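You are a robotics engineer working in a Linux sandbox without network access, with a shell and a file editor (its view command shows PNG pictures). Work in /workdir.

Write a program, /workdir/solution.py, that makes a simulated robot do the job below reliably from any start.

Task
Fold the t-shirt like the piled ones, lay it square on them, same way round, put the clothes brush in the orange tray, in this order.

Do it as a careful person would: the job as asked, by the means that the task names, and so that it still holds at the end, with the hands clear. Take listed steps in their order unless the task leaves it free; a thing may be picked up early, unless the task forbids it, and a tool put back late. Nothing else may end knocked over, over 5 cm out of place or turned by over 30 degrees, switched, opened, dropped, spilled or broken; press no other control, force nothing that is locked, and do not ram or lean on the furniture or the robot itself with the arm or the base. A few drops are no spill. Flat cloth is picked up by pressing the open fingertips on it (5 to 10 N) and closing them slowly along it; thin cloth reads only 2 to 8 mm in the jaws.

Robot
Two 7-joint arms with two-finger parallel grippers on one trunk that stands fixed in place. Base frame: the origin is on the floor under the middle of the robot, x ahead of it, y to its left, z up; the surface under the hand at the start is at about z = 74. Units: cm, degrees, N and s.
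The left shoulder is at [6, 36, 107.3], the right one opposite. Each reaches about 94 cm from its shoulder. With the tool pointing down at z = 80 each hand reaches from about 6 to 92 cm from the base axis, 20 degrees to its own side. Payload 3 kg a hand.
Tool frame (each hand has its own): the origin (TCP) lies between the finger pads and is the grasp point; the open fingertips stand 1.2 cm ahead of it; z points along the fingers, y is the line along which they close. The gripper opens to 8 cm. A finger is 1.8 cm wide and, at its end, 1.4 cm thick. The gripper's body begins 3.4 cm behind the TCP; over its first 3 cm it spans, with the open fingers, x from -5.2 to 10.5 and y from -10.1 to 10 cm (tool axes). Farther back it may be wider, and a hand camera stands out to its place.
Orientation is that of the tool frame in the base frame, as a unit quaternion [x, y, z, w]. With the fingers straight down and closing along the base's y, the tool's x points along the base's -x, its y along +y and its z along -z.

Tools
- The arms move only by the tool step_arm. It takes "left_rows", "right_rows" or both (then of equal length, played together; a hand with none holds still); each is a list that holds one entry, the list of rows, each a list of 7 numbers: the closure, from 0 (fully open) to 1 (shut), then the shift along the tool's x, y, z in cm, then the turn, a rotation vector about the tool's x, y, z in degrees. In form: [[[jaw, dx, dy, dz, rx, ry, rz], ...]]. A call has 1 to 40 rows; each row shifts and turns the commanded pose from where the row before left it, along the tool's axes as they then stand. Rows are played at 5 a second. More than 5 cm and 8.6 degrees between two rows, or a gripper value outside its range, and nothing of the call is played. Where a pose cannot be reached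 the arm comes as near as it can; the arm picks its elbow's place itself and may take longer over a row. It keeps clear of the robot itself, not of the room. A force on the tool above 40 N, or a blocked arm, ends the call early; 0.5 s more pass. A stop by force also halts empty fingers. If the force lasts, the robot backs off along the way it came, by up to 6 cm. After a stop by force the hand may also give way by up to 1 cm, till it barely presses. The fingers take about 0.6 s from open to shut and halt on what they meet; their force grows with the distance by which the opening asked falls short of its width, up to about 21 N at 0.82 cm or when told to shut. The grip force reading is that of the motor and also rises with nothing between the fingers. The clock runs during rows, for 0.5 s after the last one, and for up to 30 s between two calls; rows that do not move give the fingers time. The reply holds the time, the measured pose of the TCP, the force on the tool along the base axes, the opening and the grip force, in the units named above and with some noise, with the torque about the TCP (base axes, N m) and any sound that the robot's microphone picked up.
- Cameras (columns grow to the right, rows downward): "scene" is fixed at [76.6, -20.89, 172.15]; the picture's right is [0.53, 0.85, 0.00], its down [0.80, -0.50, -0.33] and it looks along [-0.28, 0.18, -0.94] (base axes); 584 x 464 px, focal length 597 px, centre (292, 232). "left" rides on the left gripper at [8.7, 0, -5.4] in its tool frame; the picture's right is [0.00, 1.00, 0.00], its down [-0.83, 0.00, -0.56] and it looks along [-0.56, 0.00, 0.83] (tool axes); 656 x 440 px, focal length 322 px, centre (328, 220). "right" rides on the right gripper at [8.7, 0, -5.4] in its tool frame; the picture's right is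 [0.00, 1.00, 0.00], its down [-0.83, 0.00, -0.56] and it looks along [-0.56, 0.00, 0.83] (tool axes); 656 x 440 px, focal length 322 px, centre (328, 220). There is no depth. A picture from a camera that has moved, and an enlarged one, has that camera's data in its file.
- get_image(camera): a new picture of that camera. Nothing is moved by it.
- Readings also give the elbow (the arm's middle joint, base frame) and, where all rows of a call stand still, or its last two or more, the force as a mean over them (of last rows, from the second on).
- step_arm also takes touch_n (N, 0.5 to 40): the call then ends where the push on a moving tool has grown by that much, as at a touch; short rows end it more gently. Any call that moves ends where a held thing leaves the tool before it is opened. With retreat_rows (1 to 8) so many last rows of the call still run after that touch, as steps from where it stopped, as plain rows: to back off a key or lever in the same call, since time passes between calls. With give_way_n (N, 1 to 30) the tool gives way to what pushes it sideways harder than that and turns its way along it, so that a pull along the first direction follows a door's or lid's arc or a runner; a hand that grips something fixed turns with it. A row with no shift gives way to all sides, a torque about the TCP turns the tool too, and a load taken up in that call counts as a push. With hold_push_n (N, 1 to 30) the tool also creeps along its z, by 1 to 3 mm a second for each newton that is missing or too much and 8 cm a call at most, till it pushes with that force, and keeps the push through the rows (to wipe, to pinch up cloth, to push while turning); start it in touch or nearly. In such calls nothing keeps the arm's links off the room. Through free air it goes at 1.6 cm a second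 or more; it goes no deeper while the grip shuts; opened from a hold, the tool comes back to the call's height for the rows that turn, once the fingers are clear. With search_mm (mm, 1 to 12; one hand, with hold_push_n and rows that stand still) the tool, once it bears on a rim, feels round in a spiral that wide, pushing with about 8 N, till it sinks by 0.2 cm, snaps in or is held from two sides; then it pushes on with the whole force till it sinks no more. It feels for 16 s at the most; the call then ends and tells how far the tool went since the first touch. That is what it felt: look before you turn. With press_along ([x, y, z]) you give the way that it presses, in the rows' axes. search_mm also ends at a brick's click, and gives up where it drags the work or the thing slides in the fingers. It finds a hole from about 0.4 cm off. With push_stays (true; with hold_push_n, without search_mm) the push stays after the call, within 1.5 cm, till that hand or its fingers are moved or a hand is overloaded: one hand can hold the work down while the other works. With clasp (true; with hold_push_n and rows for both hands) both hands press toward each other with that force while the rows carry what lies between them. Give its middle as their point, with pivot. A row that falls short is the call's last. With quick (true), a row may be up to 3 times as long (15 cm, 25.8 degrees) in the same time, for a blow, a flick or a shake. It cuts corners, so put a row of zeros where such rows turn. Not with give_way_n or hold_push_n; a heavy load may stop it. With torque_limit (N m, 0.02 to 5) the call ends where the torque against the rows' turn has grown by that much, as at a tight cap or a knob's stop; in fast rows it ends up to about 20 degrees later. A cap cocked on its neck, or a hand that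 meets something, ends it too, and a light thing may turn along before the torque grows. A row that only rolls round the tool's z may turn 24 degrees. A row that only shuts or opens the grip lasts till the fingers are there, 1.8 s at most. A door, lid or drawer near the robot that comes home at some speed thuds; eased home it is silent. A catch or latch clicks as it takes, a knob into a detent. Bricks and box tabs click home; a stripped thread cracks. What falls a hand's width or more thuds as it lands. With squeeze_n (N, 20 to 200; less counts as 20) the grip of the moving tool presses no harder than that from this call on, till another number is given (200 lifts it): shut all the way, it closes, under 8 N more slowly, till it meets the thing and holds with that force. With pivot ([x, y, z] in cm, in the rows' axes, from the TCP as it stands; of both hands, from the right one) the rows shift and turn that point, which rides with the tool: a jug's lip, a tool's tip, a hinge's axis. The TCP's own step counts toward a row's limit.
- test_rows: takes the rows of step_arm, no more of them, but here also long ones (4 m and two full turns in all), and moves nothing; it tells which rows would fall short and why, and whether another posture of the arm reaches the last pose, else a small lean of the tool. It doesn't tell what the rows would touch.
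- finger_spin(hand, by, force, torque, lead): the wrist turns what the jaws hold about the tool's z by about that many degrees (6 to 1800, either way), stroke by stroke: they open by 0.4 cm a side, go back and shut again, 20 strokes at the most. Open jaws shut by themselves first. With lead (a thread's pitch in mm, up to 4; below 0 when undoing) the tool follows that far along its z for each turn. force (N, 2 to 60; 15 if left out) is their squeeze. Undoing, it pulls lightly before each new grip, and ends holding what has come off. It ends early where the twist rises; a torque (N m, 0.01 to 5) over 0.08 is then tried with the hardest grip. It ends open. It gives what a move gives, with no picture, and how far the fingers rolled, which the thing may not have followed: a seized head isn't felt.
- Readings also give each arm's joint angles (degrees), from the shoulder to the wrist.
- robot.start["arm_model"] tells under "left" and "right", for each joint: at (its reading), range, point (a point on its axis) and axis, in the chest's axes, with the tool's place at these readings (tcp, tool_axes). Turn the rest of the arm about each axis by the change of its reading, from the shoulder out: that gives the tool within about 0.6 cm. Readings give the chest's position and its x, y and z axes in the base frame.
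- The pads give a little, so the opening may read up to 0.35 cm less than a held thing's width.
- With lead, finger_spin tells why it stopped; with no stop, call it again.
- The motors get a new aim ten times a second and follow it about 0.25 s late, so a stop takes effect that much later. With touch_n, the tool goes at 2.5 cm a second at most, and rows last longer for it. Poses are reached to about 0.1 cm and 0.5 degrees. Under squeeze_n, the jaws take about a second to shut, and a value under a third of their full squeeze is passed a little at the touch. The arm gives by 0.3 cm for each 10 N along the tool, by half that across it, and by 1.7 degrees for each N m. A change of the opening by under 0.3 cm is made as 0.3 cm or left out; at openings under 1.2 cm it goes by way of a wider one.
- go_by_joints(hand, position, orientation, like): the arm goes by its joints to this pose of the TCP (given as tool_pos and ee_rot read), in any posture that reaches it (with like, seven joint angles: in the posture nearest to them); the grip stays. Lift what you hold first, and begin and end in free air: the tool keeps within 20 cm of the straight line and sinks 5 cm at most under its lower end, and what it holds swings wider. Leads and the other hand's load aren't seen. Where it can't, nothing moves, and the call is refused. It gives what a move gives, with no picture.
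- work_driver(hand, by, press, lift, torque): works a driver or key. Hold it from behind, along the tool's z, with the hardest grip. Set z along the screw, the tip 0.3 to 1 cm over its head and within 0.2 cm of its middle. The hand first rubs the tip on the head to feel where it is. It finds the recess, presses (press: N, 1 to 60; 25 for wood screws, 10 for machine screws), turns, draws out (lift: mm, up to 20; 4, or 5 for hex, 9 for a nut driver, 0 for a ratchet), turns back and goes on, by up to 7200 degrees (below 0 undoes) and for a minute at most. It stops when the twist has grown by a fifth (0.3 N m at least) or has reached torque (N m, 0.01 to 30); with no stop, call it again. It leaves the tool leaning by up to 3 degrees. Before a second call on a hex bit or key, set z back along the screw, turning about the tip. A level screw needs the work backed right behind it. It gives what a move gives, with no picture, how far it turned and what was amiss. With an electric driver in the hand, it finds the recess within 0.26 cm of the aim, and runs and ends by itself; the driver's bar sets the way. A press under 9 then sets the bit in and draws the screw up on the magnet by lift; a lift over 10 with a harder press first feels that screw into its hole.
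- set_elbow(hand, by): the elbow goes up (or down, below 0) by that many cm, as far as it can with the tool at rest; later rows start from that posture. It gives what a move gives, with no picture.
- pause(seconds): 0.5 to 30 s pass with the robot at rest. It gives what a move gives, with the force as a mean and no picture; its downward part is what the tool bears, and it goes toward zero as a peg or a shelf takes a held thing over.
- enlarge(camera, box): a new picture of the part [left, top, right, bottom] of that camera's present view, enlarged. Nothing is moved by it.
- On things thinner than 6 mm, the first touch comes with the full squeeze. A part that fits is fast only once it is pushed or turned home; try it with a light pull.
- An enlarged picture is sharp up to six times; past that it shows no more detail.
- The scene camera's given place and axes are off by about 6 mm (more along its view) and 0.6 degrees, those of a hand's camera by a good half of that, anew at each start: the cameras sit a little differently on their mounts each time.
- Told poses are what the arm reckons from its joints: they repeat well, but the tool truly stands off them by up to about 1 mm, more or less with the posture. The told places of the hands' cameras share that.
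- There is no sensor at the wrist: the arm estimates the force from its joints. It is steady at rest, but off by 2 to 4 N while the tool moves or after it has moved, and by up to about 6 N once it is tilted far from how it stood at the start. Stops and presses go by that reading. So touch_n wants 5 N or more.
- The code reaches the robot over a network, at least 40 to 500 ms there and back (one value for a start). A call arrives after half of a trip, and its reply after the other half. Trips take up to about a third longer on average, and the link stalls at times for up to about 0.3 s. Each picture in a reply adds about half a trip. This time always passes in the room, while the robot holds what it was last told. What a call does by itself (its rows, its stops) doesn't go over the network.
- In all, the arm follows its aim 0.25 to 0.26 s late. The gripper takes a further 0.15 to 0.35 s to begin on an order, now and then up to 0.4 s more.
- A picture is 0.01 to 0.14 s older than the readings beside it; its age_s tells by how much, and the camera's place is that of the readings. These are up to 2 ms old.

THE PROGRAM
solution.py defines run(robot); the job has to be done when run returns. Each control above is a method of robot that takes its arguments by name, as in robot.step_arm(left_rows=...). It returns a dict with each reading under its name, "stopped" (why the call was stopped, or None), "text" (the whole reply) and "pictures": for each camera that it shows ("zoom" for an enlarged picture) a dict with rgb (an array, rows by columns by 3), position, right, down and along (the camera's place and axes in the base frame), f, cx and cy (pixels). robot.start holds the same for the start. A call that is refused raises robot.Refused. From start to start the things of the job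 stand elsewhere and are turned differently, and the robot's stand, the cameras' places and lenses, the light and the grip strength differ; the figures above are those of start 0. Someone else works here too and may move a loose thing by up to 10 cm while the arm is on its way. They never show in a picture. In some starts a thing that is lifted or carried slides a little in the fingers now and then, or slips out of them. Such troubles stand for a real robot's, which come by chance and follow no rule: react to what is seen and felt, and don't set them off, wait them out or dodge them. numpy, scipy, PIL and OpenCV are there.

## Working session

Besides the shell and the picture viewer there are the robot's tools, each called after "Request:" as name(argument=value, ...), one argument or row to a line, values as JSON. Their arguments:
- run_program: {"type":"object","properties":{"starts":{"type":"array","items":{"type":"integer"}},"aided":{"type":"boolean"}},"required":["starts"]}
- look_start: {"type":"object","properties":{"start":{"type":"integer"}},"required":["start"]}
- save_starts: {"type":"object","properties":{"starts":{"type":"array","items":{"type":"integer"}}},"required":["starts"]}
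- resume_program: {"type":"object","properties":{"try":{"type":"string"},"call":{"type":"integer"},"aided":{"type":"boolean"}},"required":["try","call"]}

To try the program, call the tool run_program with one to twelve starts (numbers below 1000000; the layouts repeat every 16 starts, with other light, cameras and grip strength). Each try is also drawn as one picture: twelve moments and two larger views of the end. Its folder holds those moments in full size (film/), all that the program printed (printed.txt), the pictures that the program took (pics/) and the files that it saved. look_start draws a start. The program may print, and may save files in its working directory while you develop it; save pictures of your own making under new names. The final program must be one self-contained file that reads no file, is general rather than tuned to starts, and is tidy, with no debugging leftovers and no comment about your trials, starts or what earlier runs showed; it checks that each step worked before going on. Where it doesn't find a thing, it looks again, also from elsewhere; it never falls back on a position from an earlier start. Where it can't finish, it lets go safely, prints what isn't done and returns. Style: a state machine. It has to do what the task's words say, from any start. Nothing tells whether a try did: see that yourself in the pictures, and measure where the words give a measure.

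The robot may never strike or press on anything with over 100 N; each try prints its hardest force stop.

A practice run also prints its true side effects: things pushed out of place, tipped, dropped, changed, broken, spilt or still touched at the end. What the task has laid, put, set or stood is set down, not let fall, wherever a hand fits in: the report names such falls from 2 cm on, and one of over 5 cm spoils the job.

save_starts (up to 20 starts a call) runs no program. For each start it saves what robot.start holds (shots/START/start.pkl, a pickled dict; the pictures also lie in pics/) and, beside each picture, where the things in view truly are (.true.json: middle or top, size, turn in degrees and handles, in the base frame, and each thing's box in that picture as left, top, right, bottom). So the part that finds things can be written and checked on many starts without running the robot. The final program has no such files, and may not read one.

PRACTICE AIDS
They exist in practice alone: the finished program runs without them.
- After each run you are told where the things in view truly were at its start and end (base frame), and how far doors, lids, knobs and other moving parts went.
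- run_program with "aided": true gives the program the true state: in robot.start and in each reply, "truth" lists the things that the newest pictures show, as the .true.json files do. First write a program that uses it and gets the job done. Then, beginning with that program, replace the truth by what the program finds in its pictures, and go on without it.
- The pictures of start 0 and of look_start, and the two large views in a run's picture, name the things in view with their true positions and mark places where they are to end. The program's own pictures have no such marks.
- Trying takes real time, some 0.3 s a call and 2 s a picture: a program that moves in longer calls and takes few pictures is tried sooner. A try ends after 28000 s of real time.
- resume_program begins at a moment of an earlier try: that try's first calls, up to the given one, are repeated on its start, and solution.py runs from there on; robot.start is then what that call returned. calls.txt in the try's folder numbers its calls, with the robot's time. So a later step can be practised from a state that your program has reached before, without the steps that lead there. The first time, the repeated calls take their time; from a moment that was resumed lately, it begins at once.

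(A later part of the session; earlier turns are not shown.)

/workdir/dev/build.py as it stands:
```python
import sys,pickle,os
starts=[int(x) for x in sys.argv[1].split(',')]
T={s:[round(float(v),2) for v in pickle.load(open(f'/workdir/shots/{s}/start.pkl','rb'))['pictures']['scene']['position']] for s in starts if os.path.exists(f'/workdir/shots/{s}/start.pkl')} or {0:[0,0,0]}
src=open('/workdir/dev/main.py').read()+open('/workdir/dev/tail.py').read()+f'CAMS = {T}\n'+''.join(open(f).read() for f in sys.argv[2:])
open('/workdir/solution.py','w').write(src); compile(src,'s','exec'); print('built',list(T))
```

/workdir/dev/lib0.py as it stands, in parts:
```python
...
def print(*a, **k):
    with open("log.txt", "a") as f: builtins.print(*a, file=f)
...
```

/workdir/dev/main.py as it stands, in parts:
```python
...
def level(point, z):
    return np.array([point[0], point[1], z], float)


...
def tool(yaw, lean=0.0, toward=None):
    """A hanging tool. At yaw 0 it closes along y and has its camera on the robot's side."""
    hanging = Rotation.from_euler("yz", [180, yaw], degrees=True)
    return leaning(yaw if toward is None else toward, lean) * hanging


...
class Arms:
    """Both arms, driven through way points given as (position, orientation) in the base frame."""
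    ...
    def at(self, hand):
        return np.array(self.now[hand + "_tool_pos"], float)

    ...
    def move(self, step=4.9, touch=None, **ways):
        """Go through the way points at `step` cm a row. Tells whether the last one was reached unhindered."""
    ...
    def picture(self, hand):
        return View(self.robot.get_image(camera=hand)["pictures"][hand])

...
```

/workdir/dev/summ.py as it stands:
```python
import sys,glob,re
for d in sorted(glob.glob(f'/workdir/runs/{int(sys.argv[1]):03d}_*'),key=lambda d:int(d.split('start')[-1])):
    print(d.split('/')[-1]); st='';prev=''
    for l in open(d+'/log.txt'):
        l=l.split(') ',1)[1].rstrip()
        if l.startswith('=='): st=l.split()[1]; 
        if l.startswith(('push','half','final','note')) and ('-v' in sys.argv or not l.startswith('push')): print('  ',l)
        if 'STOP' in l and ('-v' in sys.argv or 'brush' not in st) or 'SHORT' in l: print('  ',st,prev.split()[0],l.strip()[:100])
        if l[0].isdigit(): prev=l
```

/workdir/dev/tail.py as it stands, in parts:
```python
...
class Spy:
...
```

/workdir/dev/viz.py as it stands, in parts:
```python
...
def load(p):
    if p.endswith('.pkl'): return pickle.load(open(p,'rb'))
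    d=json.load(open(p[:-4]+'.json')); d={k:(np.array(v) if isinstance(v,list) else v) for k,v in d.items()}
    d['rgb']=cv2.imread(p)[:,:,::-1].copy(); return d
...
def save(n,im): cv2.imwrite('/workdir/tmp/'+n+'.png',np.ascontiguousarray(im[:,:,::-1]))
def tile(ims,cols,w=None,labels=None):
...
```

Request:
run_program(
  starts=[0,1,2,3,4,5,7,8,11,12,13,14],
  aided=true,
)

```text
start 0: the program ran to its end; ended at 313 s after 158 calls; force stops 8, the hardest at 40 N; side effects: none; picture: runs/053_start0/film.png
truly, at the start (base frame, cm): purple t-shirt middle [63.6, -33.6, 75.1], its own corners (two of the hem, then the upper outer ends) [[61.9, -19.8, 77.4], [93.6, -29.3, 74.2], [54.4, -3.1, 74.1], [64.2, -67.0, 74.1]], the middle of its top edge [42.0, -39.3, 74.2], 53% lying open; clothes brush middle [58.6, 3.2, 75.8], turned 172.0 degrees; crew tray top [77.0, 10.0, 74.4], turned -90.0 degrees; orange tray middle [77.0, 10.0, 75.7], turned -90.0 degrees
truly, at the end (base frame, cm): purple t-shirt middle [56.4, -84.4, 81.0], its own corners (two of the hem, then the upper outer ends) [[71.8, -73.2, 80.0], [67.9, -85.1, 80.0], [56.1, -82.2, 80.0], [63.4, -77.9, 80.6]], the middle of its top edge [73.6, -84.4, 80.5], 29% lying open; clothes brush middle [78.1, 10.1, 76.2], turned 90.0 degrees; crew tray top [77.6, 9.9, 74.4], turned -90.0 degrees
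check 2.3 [-1.9  0.2]
The job is done.

start 1: the program ran to its end; ended at 342 s after 164 calls; force stops 5, the hardest at 40 N; side effects: none; picture: runs/053_start1/film.png
truly, at the start (base frame, cm): purple t-shirt middle [48.0, -17.5, 75.1], its own corners (two of the hem, then the upper outer ends) [[46.2, -3.7, 77.4], [77.9, -13.1, 74.2], [38.7, 12.9, 74.1], [48.8, -50.9, 74.1]], the middle of its top edge [26.4, -23.4, 74.2], 53% lying open; clothes brush middle [41.1, 28.7, 75.8], turned 164.0 degrees; crew tray top [62.0, 25.0, 74.4], turned -90.0 degrees; orange tray middle [62.0, 25.0, 75.7], turned -90.0 degrees
truly, at the end (base frame, cm): purple t-shirt middle [48.2, -72.1, 80.9], its own corners (two of the hem, then the upper outer ends) [[60.7, -65.7, 80.0], [60.8, -71.4, 80.0], [52.2, -73.1, 80.0], [55.0, -73.5, 81.3]], the middle of its top edge [66.0, -66.8, 80.0], 31% lying open; clothes brush middle [62.1, 25.5, 76.2], turned 91.0 degrees; crew tray top [62.2, 25.1, 74.4], turned -90.0 degrees; orange tray middle [62.2, 25.1, 75.7], turned -90.0 degrees; folded purple t-shirt middle [49.4, -72.0, 78.9], turned -79.0 degrees; folded purple t-shirt middle [49.4, -71.4, 76.9], turned -78.0 degrees; folded purple t-shirt middle [49.1, -71.2, 75.0], turned -80.0 degrees
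check 1.4 [2.1 1.7]
Not done: fold the t-shirt neatly and lay it square on the pile

start 2: the program ran to its end; ended at 306 s after 155 calls; force stops 3, the hardest at 40 N; side effects: none; picture: runs/053_start2/film.png
truly, at the start (base frame, cm): purple t-shirt middle [61.8, -19.4, 75.1], its own corners (two of the hem, then the upper outer ends) [[60.0, -5.6, 77.4], [91.7, -15.1, 74.2], [52.6, 11.1, 74.1], [62.4, -52.8, 74.1]], the middle of its top edge [40.2, -25.2, 74.2], 53% lying open; clothes brush middle [63.0, 28.0, 75.8], turned -25.0 degrees; crew tray top [77.0, 25.0, 74.4], turned -90.0 degrees
truly, at the end (base frame, cm): purple t-shirt middle [55.7, -72.7, 81.1], its own corners (two of the hem, then the upper outer ends) [[67.0, -67.3, 80.3], [66.0, -71.8, 80.0], [61.9, -73.4, 80.0], [63.3, -74.5, 82.2]], the middle of its top edge [74.9, -68.4, 80.0], 30% lying open; clothes brush middle [76.3, 25.1, 76.2], turned -90.0 degrees; crew tray top [76.7, 25.0, 74.4], turned -90.0 degrees; folded purple t-shirt middle [58.0, -72.1, 78.9], turned -84.0 degrees; folded purple t-shirt middle [58.0, -71.6, 76.9], turned -83.0 degrees
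check 0.7 [1.6 0.5]
The job is done.

start 3: the program ran to its end; ended at 312 s after 153 calls; force stops 0; side effects: none; picture: runs/053_start3/film.png
truly, at the start (base frame, cm): purple t-shirt middle [63.1, -28.2, 75.1], its own corners (two of the hem, then the upper outer ends) [[61.2, -14.4, 77.4], [93.0, -23.7, 74.2], [53.7, 2.2, 74.1], [64.0, -61.6, 74.1]], the middle of its top edge [41.5, -34.2, 74.2], 53% lying open; clothes brush middle [47.3, 12.5, 75.8], turned -86.0 degrees; crew tray top [77.0, 15.0, 74.4], turned -90.0 degrees; orange tray middle [77.0, 15.0, 75.7], turned -90.0 degrees
truly, at the end (base frame, cm): purple t-shirt middle [53.5, -79.8, 81.0], its own corners (two of the hem, then the upper outer ends) [[68.2, -73.9, 80.1], [65.1, -84.5, 80.0], [56.6, -79.3, 80.0], [61.4, -80.1, 80.1]], the middle of its top edge [71.2, -82.8, 80.0], 30% lying open; clothes brush middle [77.0, 15.1, 76.2], turned -90.0 degrees; crew tray top [77.1, 15.0, 74.4], turned -90.0 degrees
check 1.7 [ 0.4 -0.1]
The job is done.

start 4: the program ran to its end; ended at 304 s after 147 calls; force stops 5, the hardest at 40 N; side effects: none; picture: runs/053_start4/film.png
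truly, at the start (base frame, cm): purple t-shirt middle [55.3, -23.1, 75.1], its own corners (two of the hem, then the upper outer ends) [[53.7, -9.2, 77.4], [85.3, -19.0, 74.2], [46.4, 7.5, 74.1], [55.7, -56.5, 74.1]], the middle of its top edge [33.6, -28.7, 74.2], 53% lying open; clothes brush middle [48.0, 19.1, 75.8], turned 22.0 degrees; crew tray top [72.0, 20.0, 74.4], turned -90.0 degrees; orange tray middle [72.0, 20.0, 75.7], turned -90.0 degrees
truly, at the end (base frame, cm): purple t-shirt middle [53.6, -77.2, 81.0], its own corners (two of the hem, then the upper outer ends) [[65.3, -71.0, 80.0], [63.0, -77.5, 80.1], [57.2, -75.0, 80.0], [61.4, -77.2, 81.0]], the middle of its top edge [73.0, -76.7, 80.0], 31% lying open; clothes brush middle [72.4, 20.0, 76.2], turned 90.0 degrees; crew tray top [72.3, 20.2, 74.4], turned -90.0 degrees; orange tray middle [72.3, 20.2, 75.7], turned -90.0 degrees
check 1.5 [ 2.1 -0.7]
The job is done.

start 5: the program ran to its end; ended at 312 s after 149 calls; force stops 7, the hardest at 40 N; side effects: none; picture: runs/053_start5/film.png
truly, at the start (base frame, cm): purple t-shirt middle [51.8, -19.4, 75.1], its own corners (two of the hem, then the upper outer ends) [[50.1, -5.6, 77.4], [81.7, -15.1, 74.2], [42.6, 11.1, 74.1], [52.4, -52.8, 74.1]], the middle of its top edge [30.2, -25.2, 74.2], 53% lying open; clothes brush middle [55.6, 33.0, 75.8], turned 79.0 degrees; crew tray top [67.0, 25.0, 74.4], turned -90.0 degrees; orange tray middle [67.0, 25.0, 75.7], turned -90.0 degrees
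truly, at the end (base frame, cm): purple t-shirt middle [44.2, -71.0, 81.1], its own corners (two of the hem, then the upper outer ends) [[54.9, -67.5, 80.2], [56.9, -74.3, 80.0], [48.4, -71.1, 80.0], [50.4, -74.6, 81.7]], the middle of its top edge [63.0, -70.8, 80.0], 29% lying open; clothes brush middle [67.0, 25.1, 76.2], turned 89.0 degrees; crew tray top [67.1, 24.9, 74.4], turned -90.0 degrees; orange tray middle [67.1, 24.9, 75.7], turned -90.0 degrees; folded purple t-shirt middle [47.3, -70.3, 78.9], turned -94.0 degrees; folded purple t-shirt middle [47.4, -69.7, 76.9], turned -93.0 degrees; folded purple t-shirt middle [46.9, -69.4, 75.0], turned -95.0 degrees
check 0.8 [ 0.7 -0.1]
The job is done.

start 7: the program ran to its end; ended at 302 s after 155 calls; force stops 3, the hardest at 40 N; side effects: none; picture: runs/053_start7/film.png
truly, at the start (base frame, cm): purple t-shirt middle [61.8, -24.4, 75.1], its own corners (two of the hem, then the upper outer ends) [[60.1, -10.6, 77.4], [91.7, -20.1, 74.2], [52.6, 6.1, 74.1], [62.4, -57.8, 74.1]], the middle of its top edge [40.2, -30.2, 74.2], 53% lying open; clothes brush middle [60.7, 17.6, 75.8], turned -176.0 degrees; crew tray top [77.0, 20.0, 74.4], turned -90.0 degrees; orange tray middle [77.0, 20.0, 75.7], turned -90.0 degrees
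truly, at the end (base frame, cm): purple t-shirt middle [60.6, -76.0, 81.1], its own corners (two of the hem, then the upper outer ends) [[72.1, -72.9, 80.2], [71.8, -80.3, 80.9], [65.0, -76.5, 80.0], [67.9, -79.4, 81.6]], the middle of its top edge [80.4, -77.0, 80.0], 30% lying open; clothes brush middle [78.2, 20.6, 76.2], turned -90.0 degrees; crew tray top [77.7, 20.1, 74.4], turned -90.0 degrees
check 0.9 [1.7 0.7]
The job is done.

start 8: the program ran to its end; ended at 303 s after 160 calls; force stops 11, the hardest at 40 N; side effects: none; picture: runs/053_start8/film.png
truly, at the start (base frame, cm): purple t-shirt middle [55.5, -27.8, 75.1], its own corners (two of the hem, then the upper outer ends) [[53.8, -14.0, 77.4], [85.5, -23.6, 74.2], [46.4, 2.7, 74.1], [56.0, -61.2, 74.1]], the middle of its top edge [33.9, -33.5, 74.2], 53% lying open; clothes brush middle [41.2, 13.8, 75.8], turned -49.0 degrees; crew tray top [72.0, 15.0, 74.4], turned -90.0 degrees; orange tray middle [72.0, 15.0, 75.7], turned -90.0 degrees
truly, at the end (base frame, cm): purple t-shirt middle [57.1, -82.8, 81.2], its own corners (two of the hem, then the upper outer ends) [[67.8, -76.0, 80.2], [66.8, -80.2, 80.0], [63.8, -84.6, 80.0], [63.6, -85.3, 81.7]], the middle of its top edge [75.9, -78.6, 79.8], 28% lying open; clothes brush middle [71.2, 14.0, 76.2], turned -90.0 degrees; crew tray top [71.7, 15.0, 74.4], turned -90.0 degrees
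check 0.6 [3.7 0.3]
Not done: fold the t-shirt neatly and lay it square on the pile

start 11: the program ran to its end; ended at 307 s after 161 calls; force stops 3, the hardest at 40 N; side effects: none; picture: runs/053_start11/film.png
truly, at the start (base frame, cm): purple t-shirt middle [46.8, -24.4, 75.1], its own corners (two of the hem, then the upper outer ends) [[45.0, -10.6, 77.4], [76.7, -20.1, 74.2], [37.6, 6.1, 74.1], [47.4, -57.8, 74.1]], the middle of its top edge [25.2, -30.2, 74.2], 53% lying open; clothes brush middle [38.0, 24.7, 75.8], turned 9.0 degrees; crew tray top [62.0, 20.0, 74.4], turned -90.0 degrees; orange tray middle [62.0, 20.0, 75.7], turned -90.0 degrees
truly, at the end (base frame, cm): purple t-shirt middle [50.4, -78.0, 81.0], its own corners (two of the hem, then the upper outer ends) [[63.3, -71.5, 80.0], [60.9, -80.4, 80.0], [55.1, -77.9, 80.0], [57.9, -80.3, 81.9]], the middle of its top edge [69.1, -77.9, 80.0], 30% lying open; clothes brush middle [60.7, 19.9, 76.2], turned 90.0 degrees; crew tray top [61.2, 19.9, 74.4], turned -90.0 degrees; orange tray middle [61.2, 19.9, 75.7], turned -90.0 degrees
check 1.4 [1.  1.1]
The job is done.

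start 12: the program ran to its end; ended at 366 s after 187 calls; force stops 15, the hardest at 40 N; side effects: none; picture: runs/053_start12/film.png
truly, at the start (base frame, cm): purple t-shirt middle [51.8, -34.4, 75.1], its own corners (two of the hem, then the upper outer ends) [[50.1, -20.6, 77.4], [81.7, -30.1, 74.2], [42.6, -3.9, 74.1], [52.4, -67.8, 74.1]], the middle of its top edge [30.2, -40.2, 74.2], 53% lying open; clothes brush middle [38.6, 11.5, 75.8], turned -23.0 degrees; crew tray top [67.0, 10.0, 74.4], turned -90.0 degrees; orange tray middle [67.0, 10.0, 75.7], turned -90.0 degrees
truly, at the end (base frame, cm): purple t-shirt middle [47.2, -88.0, 81.2], its own corners (two of the hem, then the upper outer ends) [[59.0, -83.9, 80.0], [56.7, -88.4, 80.0], [51.9, -87.4, 80.0], [53.8, -88.5, 81.2]], the middle of its top edge [67.0, -86.7, 80.0], 30% lying open; clothes brush middle [67.0, 9.4, 76.2], turned -90.0 degrees; crew tray top [67.2, 9.9, 74.4], turned -90.0 degrees
check 1.0 [ 0.7 -1.2]
The job is done.

start 13: the program ran to its end; ended at 393 s after 181 calls; force stops 5, the hardest at 40 N; side effects: none; picture: runs/053_start13/film.png
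truly, at the start (base frame, cm): purple t-shirt middle [46.8, -14.4, 75.1], its own corners (two of the hem, then the upper outer ends) [[45.1, -0.6, 77.4], [76.7, -10.1, 74.2], [37.6, 16.1, 74.1], [47.4, -47.8, 74.1]], the middle of its top edge [25.2, -20.2, 74.2], 53% lying open; clothes brush middle [28.9, 25.3, 75.8], turned -168.0 degrees; crew tray top [62.0, 30.0, 74.4], turned -90.0 degrees; orange tray middle [62.0, 30.0, 75.7], turned -90.0 degrees
truly, at the end (base frame, cm): purple t-shirt middle [43.0, -66.8, 81.1], its own corners (two of the hem, then the upper outer ends) [[55.3, -65.9, 80.0], [51.2, -74.2, 80.0], [47.1, -72.1, 80.0], [44.0, -66.6, 81.3]], the middle of its top edge [61.9, -71.3, 80.0], 31% lying open; clothes brush middle [62.2, 30.1, 76.2], turned -90.0 degrees; crew tray top [62.1, 29.9, 74.4], turned -90.0 degrees; orange tray middle [62.1, 29.9, 75.7], turned -90.0 degrees
check 1.5 [3.4 0.5]
Not done: fold the t-shirt neatly and lay it square on the pile

start 14: the program ran to its end; ended at 293 s after 152 calls; force stops 0; side effects: none; picture: runs/053_start14/film.png
truly, at the start (base frame, cm): purple t-shirt middle [61.8, -24.4, 75.1], its own corners (two of the hem, then the upper outer ends) [[60.0, -10.6, 77.4], [91.7, -20.1, 74.2], [52.6, 6.1, 74.1], [62.4, -57.8, 74.1]], the middle of its top edge [40.2, -30.2, 74.2], 53% lying open; clothes brush middle [47.9, 17.1, 75.8], turned -75.0 degrees; crew tray top [77.0, 20.0, 74.4], turned -90.0 degrees; orange tray middle [77.0, 20.0, 75.7], turned -90.0 degrees
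truly, at the end (base frame, cm): purple t-shirt middle [49.4, -74.7, 80.7], its own corners (two of the hem, then the upper outer ends) [[38.1, -78.9, 79.9], [51.9, -71.9, 80.4], [56.1, -72.5, 80.0], [61.4, -77.3, 80.4]], the middle of its top edge [72.4, -76.9, 80.0], 33% lying open; clothes brush middle [76.9, 20.2, 76.2], turned -90.0 degrees; crew tray top [77.1, 19.9, 74.4], turned -90.0 degrees
check 2.8 [0.8 0.6]
Not done: fold the t-shirt neatly and lay it square on the pile
```

```bash
cd /workdir/dev; python3 summ.py 53; python3 endview.py 53 6 end
```

```text
053_start0
   half 34.9 pile [55.5, -35.1] -0.9
   return_pile 99 STOP stopped in row 30 (right hand): the force on the tool passed its limit at 40 N (the readings ar
   return_pile 100 STOP stopped in row 8 (right hand): the force on the tool passed its limit at 40 N (the readings are
   return_pile 101 STOP stopped in row 4 (right hand): the force on the tool passed its limit at 40 N (the readings are
   return_pile 102 STOP stopped in row 5 (right hand): the force on the tool passed its limit at 40 N (the readings are
   return_pile 111 STOP stopped in row 7 (right hand): the force on the tool passed its limit at 40 N (the readings are
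   return_pile 112 STOP stopped in row 3 (right hand): the force on the tool passed its limit at 40 N (the readings are
   return_pile 113 STOP stopped in row 3 (right hand): the force on the tool passed its limit at 40 N (the readings are
   return_pile 114 STOP stopped in row 5 (right hand): the force on the tool passed its limit at 40 N (the readings are
   final [58.7, -82.9] 6.4 home [56.3, -85.4] 8.3
053_start1
   half 36.7 pile [45.7, -35.2] -0.3
   return_pile 99 STOP stopped in row 12 (right hand): the force on the tool passed its limit at 40 N (the readings ar
   return_pile 100 STOP stopped in row 7 (right hand): the force on the tool passed its limit at 40 N (the readings are
   return_pile 101 STOP stopped in row 10 (right hand): the force on the tool passed its limit at 40 N (the readings ar
   return_pile 102 STOP stopped in row 9 (right hand): the force on the tool passed its limit at 40 N (the readings are
   return_pile 110 STOP stopped in row 4 (right hand): the force on the tool changed by as much as was asked; the comma
   return_pile 119 STOP stopped in row 9 (right hand): the force on the tool passed its limit at 40 N (the readings are
   return_pile 131 SHORT right hand out of reach, approached as far as the arm can: row 1 (row 1: joint 7 at its end (1
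   return_pile 132 SHORT right hand out of reach, approached as far as the arm can: row 4 (row 4: joint 7 at its end (1
   final [49.9, -70.6] 11.2 home [48.9, -72.3] 12.0
053_start2
   half 36.6 pile [53.7, -34.6] -2.6
   return_pile 108 STOP stopped in row 10 (right hand): the force on the tool passed its limit at 40 N (the readings ar
   return_pile 109 STOP stopped in row 10 (right hand): the force on the tool passed its limit at 40 N (the readings ar
   return_pile 110 STOP stopped in row 7 (right hand): the force on the tool passed its limit at 40 N (the readings are
   final [58.8, -72.7] 5.5 home [58.9, -72.6] 1.7
053_start3
   half 35.6 pile [53.2, -34.3] -1.5
   final [55.3, -80.8] -7.8 home [56.7, -80.3] -6.7
053_start4
   half 36.8 pile [54.5, -34.8] -0.1
   return_pile 99 STOP stopped in row 13 (right hand): the force on the tool passed its limit at 40 N (the readings ar
   return_pile 100 STOP stopped in row 12 (right hand): the force on the tool passed its limit at 40 N (the readings ar
   return_pile 101 STOP stopped in row 7 (right hand): the force on the tool passed its limit at 40 N (the readings are
   return_pile 102 STOP stopped in row 3 (right hand): the force on the tool passed its limit at 40 N (the readings are
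   return_pile 111 STOP stopped in row 8 (right hand): the force on the tool passed its limit at 40 N (the readings are
   final [56.4, -78.0] 4.5 home [54.6, -76.8] 1.5
053_start5
   half 36.2 pile [47.6, -35.2] -0.4
   return_pile 99 STOP stopped in row 14 (right hand): the force on the tool passed its limit at 40 N (the readings ar
   return_pile 100 STOP stopped in row 8 (right hand): the force on the tool passed its limit at 40 N (the readings are
   return_pile 101 STOP stopped in row 5 (right hand): the force on the tool passed its limit at 40 N (the readings are
   return_pile 102 STOP stopped in row 6 (right hand): the force on the tool passed its limit at 40 N (the readings are
   return_pile 111 STOP stopped in row 6 (right hand): the force on the tool passed its limit at 40 N (the readings are
   return_pile 112 STOP stopped in row 6 (right hand): the force on the tool passed its limit at 40 N (the readings are
   return_pile 113 STOP stopped in row 3 (right hand): the force on the tool passed its limit at 40 N (the readings are
   final [47.0, -70.6] -4.8 home [45.7, -70.2] -3.8
053_start7
   half 37.0 pile [53.4, -33.9] -3.4
   return_pile 110 STOP stopped in row 1 (right hand): the force on the tool passed its limit at 40 N (the readings are
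   return_pile 118 STOP stopped in row 18 (right hand): the force on the tool passed its limit at 40 N (the readings ar
   return_pile 119 STOP stopped in row 1 (right hand): the force on the tool passed its limit at 40 N (the readings are
   final [63.8, -74.5] -6.8 home [64.6, -75.6] -5.3
053_start8
   half 37.3 pile [55.8, -34.5] -0.9
   return_pile 99 STOP stopped in row 20 (right hand): the force on the tool passed its limit at 40 N (the readings ar
   return_pile 100 STOP stopped in row 5 (right hand): the force on the tool passed its limit at 40 N (the readings are
   return_pile 101 STOP stopped in row 3 (right hand): the force on the tool passed its limit at 40 N (the readings are
   return_pile 102 STOP stopped in row 6 (right hand): the force on the tool passed its limit at 40 N (the readings are
   return_pile 111 STOP stopped in row 6 (right hand): the force on the tool passed its limit at 40 N (the readings are
   return_pile 112 STOP stopped in row 5 (right hand): the force on the tool passed its limit at 40 N (the readings are
   return_pile 113 STOP stopped in row 6 (right hand): the force on the tool passed its limit at 40 N (the readings are
   return_pile 114 STOP stopped in row 3 (right hand): the force on the tool passed its limit at 40 N (the readings are
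   return_pile 123 STOP stopped in row 5 (right hand): the force on the tool passed its limit at 40 N (the readings are
   return_pile 124 STOP stopped in row 7 (right hand): the force on the tool passed its limit at 40 N (the readings are
   return_pile 126 STOP stopped in row 2 (right hand): the force on the tool passed its limit at 40 N (the readings are
   final [57.9, -81.9] 6.0 home [56.4, -82.4] 3.3
053_start11
   half 36.3 pile [53.9, -35.1] -0.4
   return_pile 123 STOP stopped in row 18 (right hand): the force on the tool passed its limit at 40 N (the readings ar
   return_pile 124 STOP stopped in row 23 (right hand): the force on the tool passed its limit at 40 N (the readings ar
   return_pile 125 STOP stopped in row 5 (right hand): the force on the tool passed its limit at 40 N (the readings are
   final [53.3, -76.4] -2.7 home [51.6, -77.7] -3.2
053_start12
   half 37.2 pile [47.7, -37.1] 0.6
   return_pile 99 STOP stopped in row 23 (right hand): the force on the tool passed its limit at 40 N (the readings ar
   return_pile 100 STOP stopped in row 5 (right hand): the force on the tool passed its limit at 40 N (the readings are
   return_pile 101 STOP stopped in row 7 (right hand): the force on the tool passed its limit at 40 N (the readings are
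   return_pile 102 STOP stopped in row 3 (right hand): the force on the tool passed its limit at 40 N (the readings are
   return_pile 111 STOP stopped in row 4 (right hand): the force on the tool passed its limit at 40 N (the readings are
   return_pile 112 STOP stopped in row 4 (right hand): the force on the tool passed its limit at 40 N (the readings are
   return_pile 113 STOP stopped in row 4 (right hand): the force on the tool passed its limit at 40 N (the readings are
   return_pile 114 STOP stopped in row 3 (right hand): the force on the tool passed its limit at 40 N (the readings are
   return_pile 123 STOP stopped in row 4 (right hand): the force on the tool passed its limit at 40 N (the readings are
   return_pile 124 STOP stopped in row 4 (right hand): the force on the tool passed its limit at 40 N (the readings are
   return_pile 125 STOP stopped in row 3 (right hand): the force on the tool passed its limit at 40 N (the readings are
   return_pile 126 STOP stopped in row 4 (right hand): the force on the tool passed its limit at 40 N (the readings are
   return_pile 135 STOP stopped in row 4 (right hand): the force on the tool passed its limit at 40 N (the readings are
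   return_pile 136 STOP stopped in row 3 (right hand): the force on the tool passed its limit at 40 N (the readings are
   return_pile 137 STOP stopped in row 8 (right hand): the force on the tool passed its limit at 40 N (the readings are
   final [49.9, -86.3] 2.4 home [47.0, -87.0] 0.6
053_start13
   half 37.4 pile [48.9, -35.7] -0.3
   return_pile 115 STOP stopped in row 4 (right hand): the force on the tool changed by as much as was asked; the comma
   return_pile 124 STOP stopped in row 17 (right hand): the force on the tool passed its limit at 40 N (the readings ar
   return_pile 125 STOP stopped in row 5 (right hand): the force on the tool passed its limit at 40 N (the readings are
   return_pile 126 STOP stopped in row 3 (right hand): the force on the tool passed its limit at 40 N (the readings are
   return_pile 127 STOP stopped in row 11 (right hand): the force on the tool passed its limit at 40 N (the readings ar
   return_pile 136 STOP stopped in row 10 (right hand): the force on the tool passed its limit at 40 N (the readings ar
   return_pile 148 SHORT right hand out of reach, approached as far as the arm can: row 1 (row 1: the arm is stretched;
   return_pile 149 SHORT right hand out of reach, approached as far as the arm can: row 5 (row 5: the arm is stretched;
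   final [45.0, -69.1] -16.5 home [43.2, -68.5] -14.8
053_start14
   half 37.6 pile [53.2, -34.2] -2.1
   final [56.4, -72.9] -8.8 home [57.2, -74.2] -5.2
```

View /workdir/tmp/a.png

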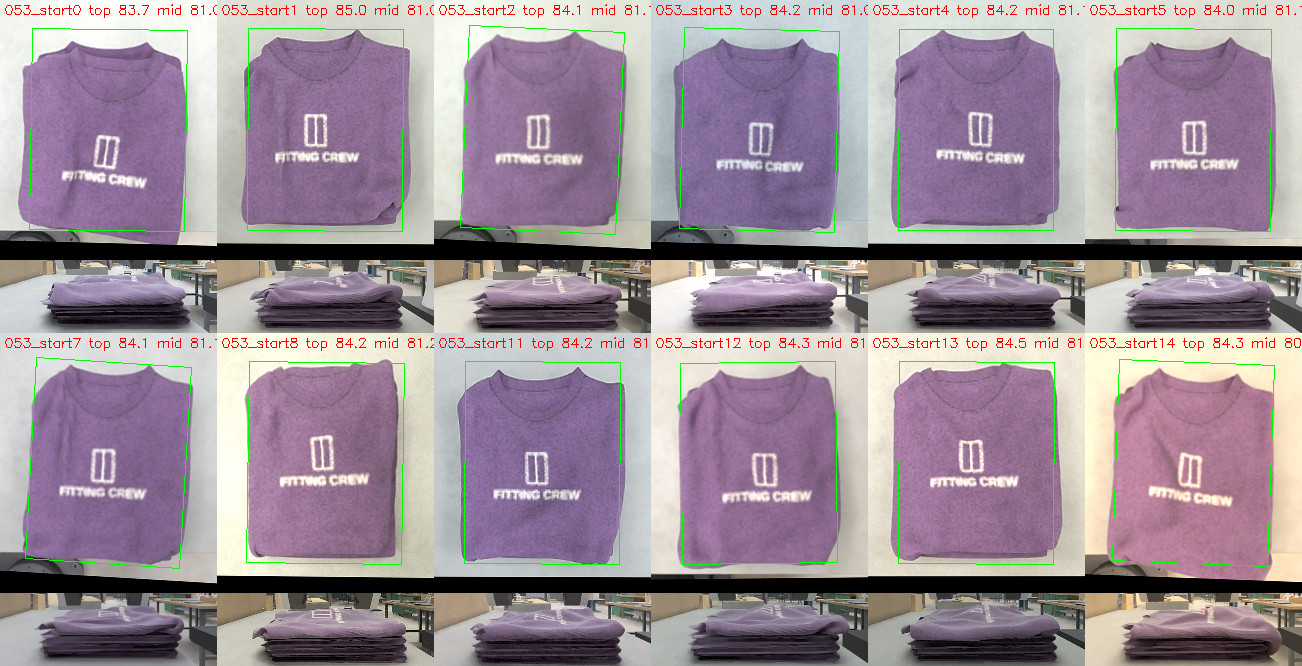

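```bash
cd /workdir; grep -A22 "== return_pile" runs/053_start8/log.txt | sed 's/l:\[.*\] r:/r:/' | grep -v STOP| cut -c1-120 | head -14; cat > dev/v.py <<'E'
def run(robot):
    arms = Arms(Spy(robot)); arms.robot.state = "push"
    P, q = arms.at("right"), arms.turn("right")
    arms.move(right=[(P + [0, -12, 0], q)], step=1.25); print(arms.now["text"][:900])
    P = arms.at("right")
    turn = tool(0, 45)
    arms.move(left=[(np.array([45, 0, 100.]), tool(-40, 10)), (level(P + [-16, 9, 0], 88), tool(-35, 42))]); arms.picture("left"); arms.picture("right"); arms.picture("scene")
    for k in range(10):
        arms.move(right=[(P + [0, -2.5 * (k + 1), 0], q)], step=1.25); r = arms.now; print(r["right_tool_pos"], r["right_force"], r["right_moment"], bool(r["stopped"]))
E
python3 dev/build.py 8 dev/v.py
```

```text
(1166) == return_pile after call 94
(1166) 95 step 186.3 r:[59.1,-34.3,124.0] F=2.2 w=8.01 j=[-2,10,5,78,0,111,1]
(1168) push from [56.5, -33.9] -0.3 [-90.0, 48.5, 3.6]
(1173) 97 step 191.0 r:[56.0,-16.2,83.0] F=0.5 w=8.01 j=[13,30,17,115,-42,61,-32]
(1175) 98 step 194.4 r:[56.0,-16.4,76.0] F=1.8 w=8.01 j=[15,39,14,113,-46,56,-27]
(1240) 99 step 198.9 r:[55.8,-38.2,76.2] F=0.2 w=8.01 j=[1,31,2,128,-59,40,-36]
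(1275) 100 step 200.3 r:[55.9,-41.4,76.3] F=0.4 w=8.01 j=[-1,30,1,128,-60,38,-38]
(1299) 101 step 201.3 r:[55.9,-41.9,76.3] F=1.4 w=8.01 j=[-1,30,0,129,-62,37,-37]
(1357) 102 step 203.0 r:[55.9,-46.4,76.2] F=0.3 w=8.01 j=[-4,31,-3,128,-64,34,-40]
(1376) 103 step 204.2 r:[55.9,-44.5,77.7] F=-0.1 w=8.01 j=[-3,28,-1,130,-62,36,-40]
(1379) 104 step 205.5 r:[55.7,-42.5,90.7] F=0.6 w=8.01 j=[-4,9,4,135,-48,47,-55]
(1380) 105 step 206.4 r:[55.7,-42.4,98.0] F=-0.6 w=8.01 j=[-3,1,5,134,-41,54,-63]
(1383) 106 go_b 208.5 r:[46.1,-40.0,106.0] F=0.2 w=8.01 j=[-7,-25,1,146,0,59,-6]
(1383) == return_pile after call 106
built [8]
```

Request:
resume_program(
  try="053_start8",
  call=98,
  aided=true,
)

```text
start 8: the program ran to its end; ended at 212 s after 15 calls; force stops 5, the hardest at 40 N; side effects: crew pile was pushed out of place; crew pile is still touched; crew pile is still touched; picture: runs/054_start8/film.png
truly, at the start (base frame, cm): purple t-shirt middle [55.5, -27.8, 75.1], its own corners (two of the hem, then the upper outer ends) [[53.8, -14.0, 77.4], [85.5, -23.6, 74.2], [46.4, 2.7, 74.1], [56.0, -61.2, 74.1]], the middle of its top edge [33.9, -33.5, 74.2], 53% lying open; clothes brush middle [41.2, 13.8, 75.8], turned -49.0 degrees; crew tray top [72.0, 15.0, 74.4], turned -90.0 degrees; orange tray middle [72.0, 15.0, 75.7], turned -90.0 degrees
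truly, at the end (base frame, cm): purple t-shirt middle [55.4, -66.7, 81.0], its own corners (two of the hem, then the upper outer ends) [[66.6, -60.9, 80.1], [65.2, -65.2, 79.9], [61.9, -69.4, 79.8], [61.5, -69.9, 81.6]], the middle of its top edge [74.6, -64.5, 79.6], 28% lying open; clothes brush middle [75.4, 32.0, 75.8], turned -90.0 degrees; crew tray top [74.8, 15.0, 74.4], turned -90.0 degrees; folded purple t-shirt middle [55.4, -65.8, 74.9], turned -90.0 degrees; folded purple t-shirt middle [55.6, -66.5, 76.8], turned -89.0 degrees; folded purple t-shirt middle [55.8, -66.3, 78.7], turned -90.0 degrees
time_s: 196.9
left_tool_pos: [45.99, 36.01, 106.01]
left_ee_rot: [0.003, 1.0, 0.001, 0.001]
left_force: [0.5, -0.6, 1.1]
left_moment: [0.07, -0.05, -0.1]
left_grip_width: 3.49
left_grasp_force: 0.1
left_joint angles: [-0.1, -25.2, 0.2, 146.2, -0.1, 58.9, -0.2]
left_elbow: [0.02, 35.98, 139.42]
right_tool_pos: [56.18, -28.4, 76.11]
right_ee_rot: [-0.678, 0.681, -0.194, -0.196]
right_force: [-0.6, -0.3, 2.2]
right_moment: [0.02, 0.04, -0.02]
right_grip_width: 8.01
right_grasp_force: 0.0
right_joint angles: [7.0, 33.2, 8.3, 123.1, -52.2, 47.0, -31.1]
right_elbow: [29.8, -31.9, 129.31]
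right joints allow a turn about the tool's z of: [220.0, -180.0]
chest position: [0.01, 0.01, 107.29]
chest axes: [[1.0, 0.0, 0.0], [0.0, 1.0, -0.0001], [0.0, 0.0001, 1.0]]
[56.18, -30.78, 76.12] [-0.6, 1.5, 2.3] [0.01, 0.09, -0.2] False
[56.2, -33.39, 76.11] [0.3, 2.0, 0.6] [-0.05, 0.09, -0.15] False
[56.23, -35.98, 76.2] [-0.6, 0.8, 2.0] [0.06, 0.02, 0.04] False
[56.14, -38.27, 76.14] [-0.8, 2.6, 2.9] [-0.02, 0.04, 0.13] False
[56.23, -40.4, 76.13] [0.7, 0.7, 2.0] [0.13, 0.16, 0.09] True
[56.3, -40.72, 76.19] [0.0, 0.3, 1.6] [0.07, 0.03, 0.0] True
[56.23, -43.75, 76.27] [-1.4, -0.2, 2.0] [0.09, 0.06, 0.07] True
[56.18, -48.33, 76.29] [-1.5, 2.6, 8.5] [-0.03, -0.27, 0.16] False
[56.2, -50.12, 76.28] [1.3, -0.7, 1.3] [0.07, 0.08, -0.01] True
[56.24, -51.06, 76.36] [0.8, 0.3, 1.7] [0.01, 0.19, -0.08] True
```

```bash
cd /workdir/dev; python3 - <<'E'
from viz import *
fs=sorted(glob.glob('/workdir/runs/054_start8/snap_*'))
ims=[(255*(load(f)['rgb']/255.)**0.8).astype(np.uint8) for f in fs]
save('a',tile(ims,3,520))
E
```

```text
(no output)
```

View /workdir/tmp/a.png

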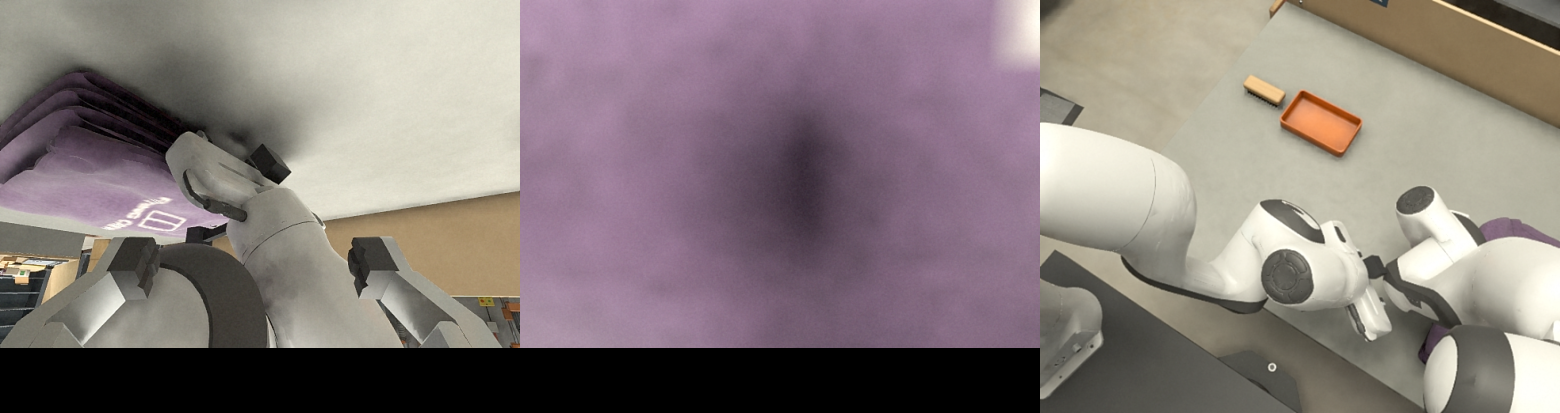

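```bash
cd /workdir; cat > dev/v.py <<'E'
def run(robot):
    arms = Arms(Spy(robot)); arms.robot.state = "push"
    P = arms.at("right"); q = tool(90, 46, -90)
    arms.move(right=[(level(P, 78), q), (level(P, 75.85), q)], step=1.25)
    P = level(P, 75.85)
    for k in range(5):
        arms.move(right=[(P + [0, -10 * (k + 1), 0], q)], step=1.25); r = arms.now; print(r["right_tool_pos"], r["right_force"], r["right_joint angles"], bool(r["stopped"]))
        if k == 1: arms.picture("right")
E
python3 dev/build.py 8 dev/v.py
```

```text
built [8]
```

Request:
resume_program(
  try="053_start8",
  call=98,
  aided=true,
)

```text
start 8: the program ran to its end; ended at 206 s after 7 calls; force stops 3, the hardest at 40 N; side effects: crew pile was pushed out of place; crew pile is still touched; picture: runs/055_start8/film.png
truly, at the start (base frame, cm): purple t-shirt middle [55.5, -27.8, 75.1], its own corners (two of the hem, then the upper outer ends) [[53.8, -14.0, 77.4], [85.5, -23.6, 74.2], [46.4, 2.7, 74.1], [56.0, -61.2, 74.1]], the middle of its top edge [33.9, -33.5, 74.2], 53% lying open; clothes brush middle [41.2, 13.8, 75.8], turned -49.0 degrees; crew tray top [72.0, 15.0, 74.4], turned -90.0 degrees; orange tray middle [72.0, 15.0, 75.7], turned -90.0 degrees
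truly, at the end (base frame, cm): purple t-shirt middle [54.9, -70.5, 81.1], its own corners (two of the hem, then the upper outer ends) [[66.2, -64.9, 80.1], [64.8, -69.1, 80.0], [61.3, -73.3, 79.9], [61.0, -73.8, 81.6]], the middle of its top edge [74.2, -68.5, 79.6], 28% lying open; clothes brush middle [75.4, 32.0, 75.8], turned -90.0 degrees; crew tray top [74.8, 15.0, 74.4], turned -90.0 degrees
[55.9, -26.4, 75.85] [-0.4, 1.4, 1.1] [15.9, 38.2, 6.8, 116.5, -54.2, 62.0, -25.8] False
[56.03, -36.42, 75.91] [-1.5, 1.9, 0.5] [10.2, 35.0, 0.9, 123.0, -61.7, 54.1, -26.8] False
[55.96, -42.81, 75.91] [0.0, 0.5, 0.0] [6.3, 34.2, -3.0, 124.9, -66.4, 49.6, -28.2] True
[56.01, -49.72, 76.0] [-1.8, 0.0, 1.8] [2.2, 34.3, -7.6, 125.4, -72.7, 44.2, -29.3] True
[55.99, -54.84, 76.1] [-0.2, 0.3, 1.3] [-1.2, 35.1, -10.6, 124.1, -75.5, 41.0, -31.4] True
```

```bash
cd /workdir; cat > dev/v.py <<'E'
def run(robot):
    arms = Arms(Spy(robot)); arms.robot.state = "push"
    P = arms.at("right"); y = P[1]
    for lean, z, yaw, step, dy in ((32, 75.55, 90, 1.25, 20), (32, 75.55, 90, 1.25, 12), (32, 75.55, 90, 1.25, 12), (32, 75.55, 90, 1.25, 12)):
        q = tool(yaw, lean, -90)
        arms.move(right=[(np.array([P[0], y, z]), q)], step=0.5); y -= dy
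        arms.move(right=[(np.array([P[0], y, z]), q)], step=step); r = arms.now; print(r["right_tool_pos"], r["right_force"], r["stopped"]); y = r["right_tool_pos"][1]
E
python3 dev/build.py 8 dev/v.py; python3 - <<'E'
import pickle,glob
for s in (0,7,8,12):
    for f in sorted(glob.glob(f'/workdir/runs/053_start{s}/snap_*.pkl')):
        p=pickle.load(open(f,'rb'))
        b=[(t['centre'],t['yaw']+90) for t in p['truth'] or [] if t['name'].startswith('folded')]
        if len(b)>1 and ('grip_side' in f or 'return_tray' in f or 'back' in f or 'shoulders_right' in f): print(f[14:],b)
E
```

```text
built [8]
053_start0/snap_12_grip_shoulders_right.pkl [([56.3, -85.7, 78.9], 8.0), ([56.3, -85.2, 76.9], 9.0), ([55.8, -85.8, 75.0], 7.0)]
053_start0/snap_16_grip_side_left.pkl [([55.6, -35.1, 78.9], -1.0), ([53.9, -35.6, 76.9], -1.0), ([53.4, -36.2, 75.0], -3.0)]
053_start0/snap_17_grip_side_left.pkl [([55.6, -35.1, 78.9], -1.0), ([53.9, -35.6, 76.9], -1.0), ([53.4, -36.2, 75.0], -3.0)]
053_start7/snap_12_grip_shoulders_right.pkl [([64.8, -75.8, 78.9], -5.0), ([65.0, -75.2, 76.9], -4.0), ([64.4, -75.8, 75.0], -6.0)]
053_start7/snap_17_grip_side_left.pkl [([53.3, -33.8, 78.9], -4.0), ([53.9, -34.3, 76.9], -2.0), ([53.6, -34.8, 75.0], -4.0)]
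053_start7/snap_18_grip_side_left.pkl [([53.3, -33.8, 78.9], -4.0), ([53.9, -34.3, 76.9], -2.0), ([53.6, -34.8, 75.0], -4.0)]
053_start8/snap_12_grip_shoulders_right.pkl [([56.4, -82.3, 78.9], 3.0), ([56.4, -81.7, 76.9], 5.0), ([55.9, -82.3, 75.0], 2.0)]
053_start8/snap_16_grip_side_left.pkl [([55.4, -34.4, 78.9], 0.0), ([55.2, -34.5, 76.9], 1.0), ([54.6, -35.1, 75.0], -2.0)]
053_start8/snap_17_grip_side_left.pkl [([55.4, -34.4, 78.9], 0.0), ([55.2, -34.5, 76.9], 1.0), ([54.6, -35.1, 75.0], -2.0)]
053_start12/snap_12_grip_shoulders_right.pkl [([47.3, -87.0, 78.9], 0.0), ([47.4, -86.4, 76.9], 1.0), ([46.8, -87.0, 75.0], -1.0)]
053_start12/snap_16_grip_side_left.pkl [([47.9, -36.7, 78.9], 0.0), ([48.0, -36.3, 76.9], 1.0), ([47.5, -36.9, 75.0], -1.0)]
053_start12/snap_17_grip_side_left.pkl [([47.9, -36.7, 78.9], 0.0), ([48.0, -36.3, 76.9], 1.0), ([47.5, -36.9, 75.0], -1.0)]
```

Request:
resume_program(
  try="053_start8",
  call=98,
  aided=true,
)

```text
start 8: the program ran to its end; ended at 209 s after 8 calls; force stops 0; side effects: crew pile was pushed out of place; crew pile is still touched; picture: runs/056_start8/film.png
truly, at the start (base frame, cm): purple t-shirt middle [55.5, -27.8, 75.1], its own corners (two of the hem, then the upper outer ends) [[53.8, -14.0, 77.4], [85.5, -23.6, 74.2], [46.4, 2.7, 74.1], [56.0, -61.2, 74.1]], the middle of its top edge [33.9, -33.5, 74.2], 53% lying open; clothes brush middle [41.2, 13.8, 75.8], turned -49.0 degrees; crew tray top [72.0, 15.0, 74.4], turned -90.0 degrees; orange tray middle [72.0, 15.0, 75.7], turned -90.0 degrees
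truly, at the end (base frame, cm): purple t-shirt middle [55.2, -87.6, 81.1], its own corners (two of the hem, then the upper outer ends) [[66.4, -81.7, 80.2], [65.0, -85.9, 80.0], [61.7, -90.2, 79.9], [61.4, -90.8, 81.7]], the middle of its top edge [74.3, -85.3, 79.7], 28% lying open; clothes brush middle [75.4, 32.0, 75.8], turned -90.0 degrees; crew tray top [74.8, 15.0, 74.4], turned -90.0 degrees
[55.89, -36.5, 75.6] [-1.1, 2.3, 0.4] None
[56.03, -48.49, 75.61] [0.0, 1.4, 0.6] None
[56.03, -60.49, 75.61] [0.6, 1.2, 1.0] None
[55.96, -72.49, 75.53] [-1.5, 0.8, 0.9] None
```

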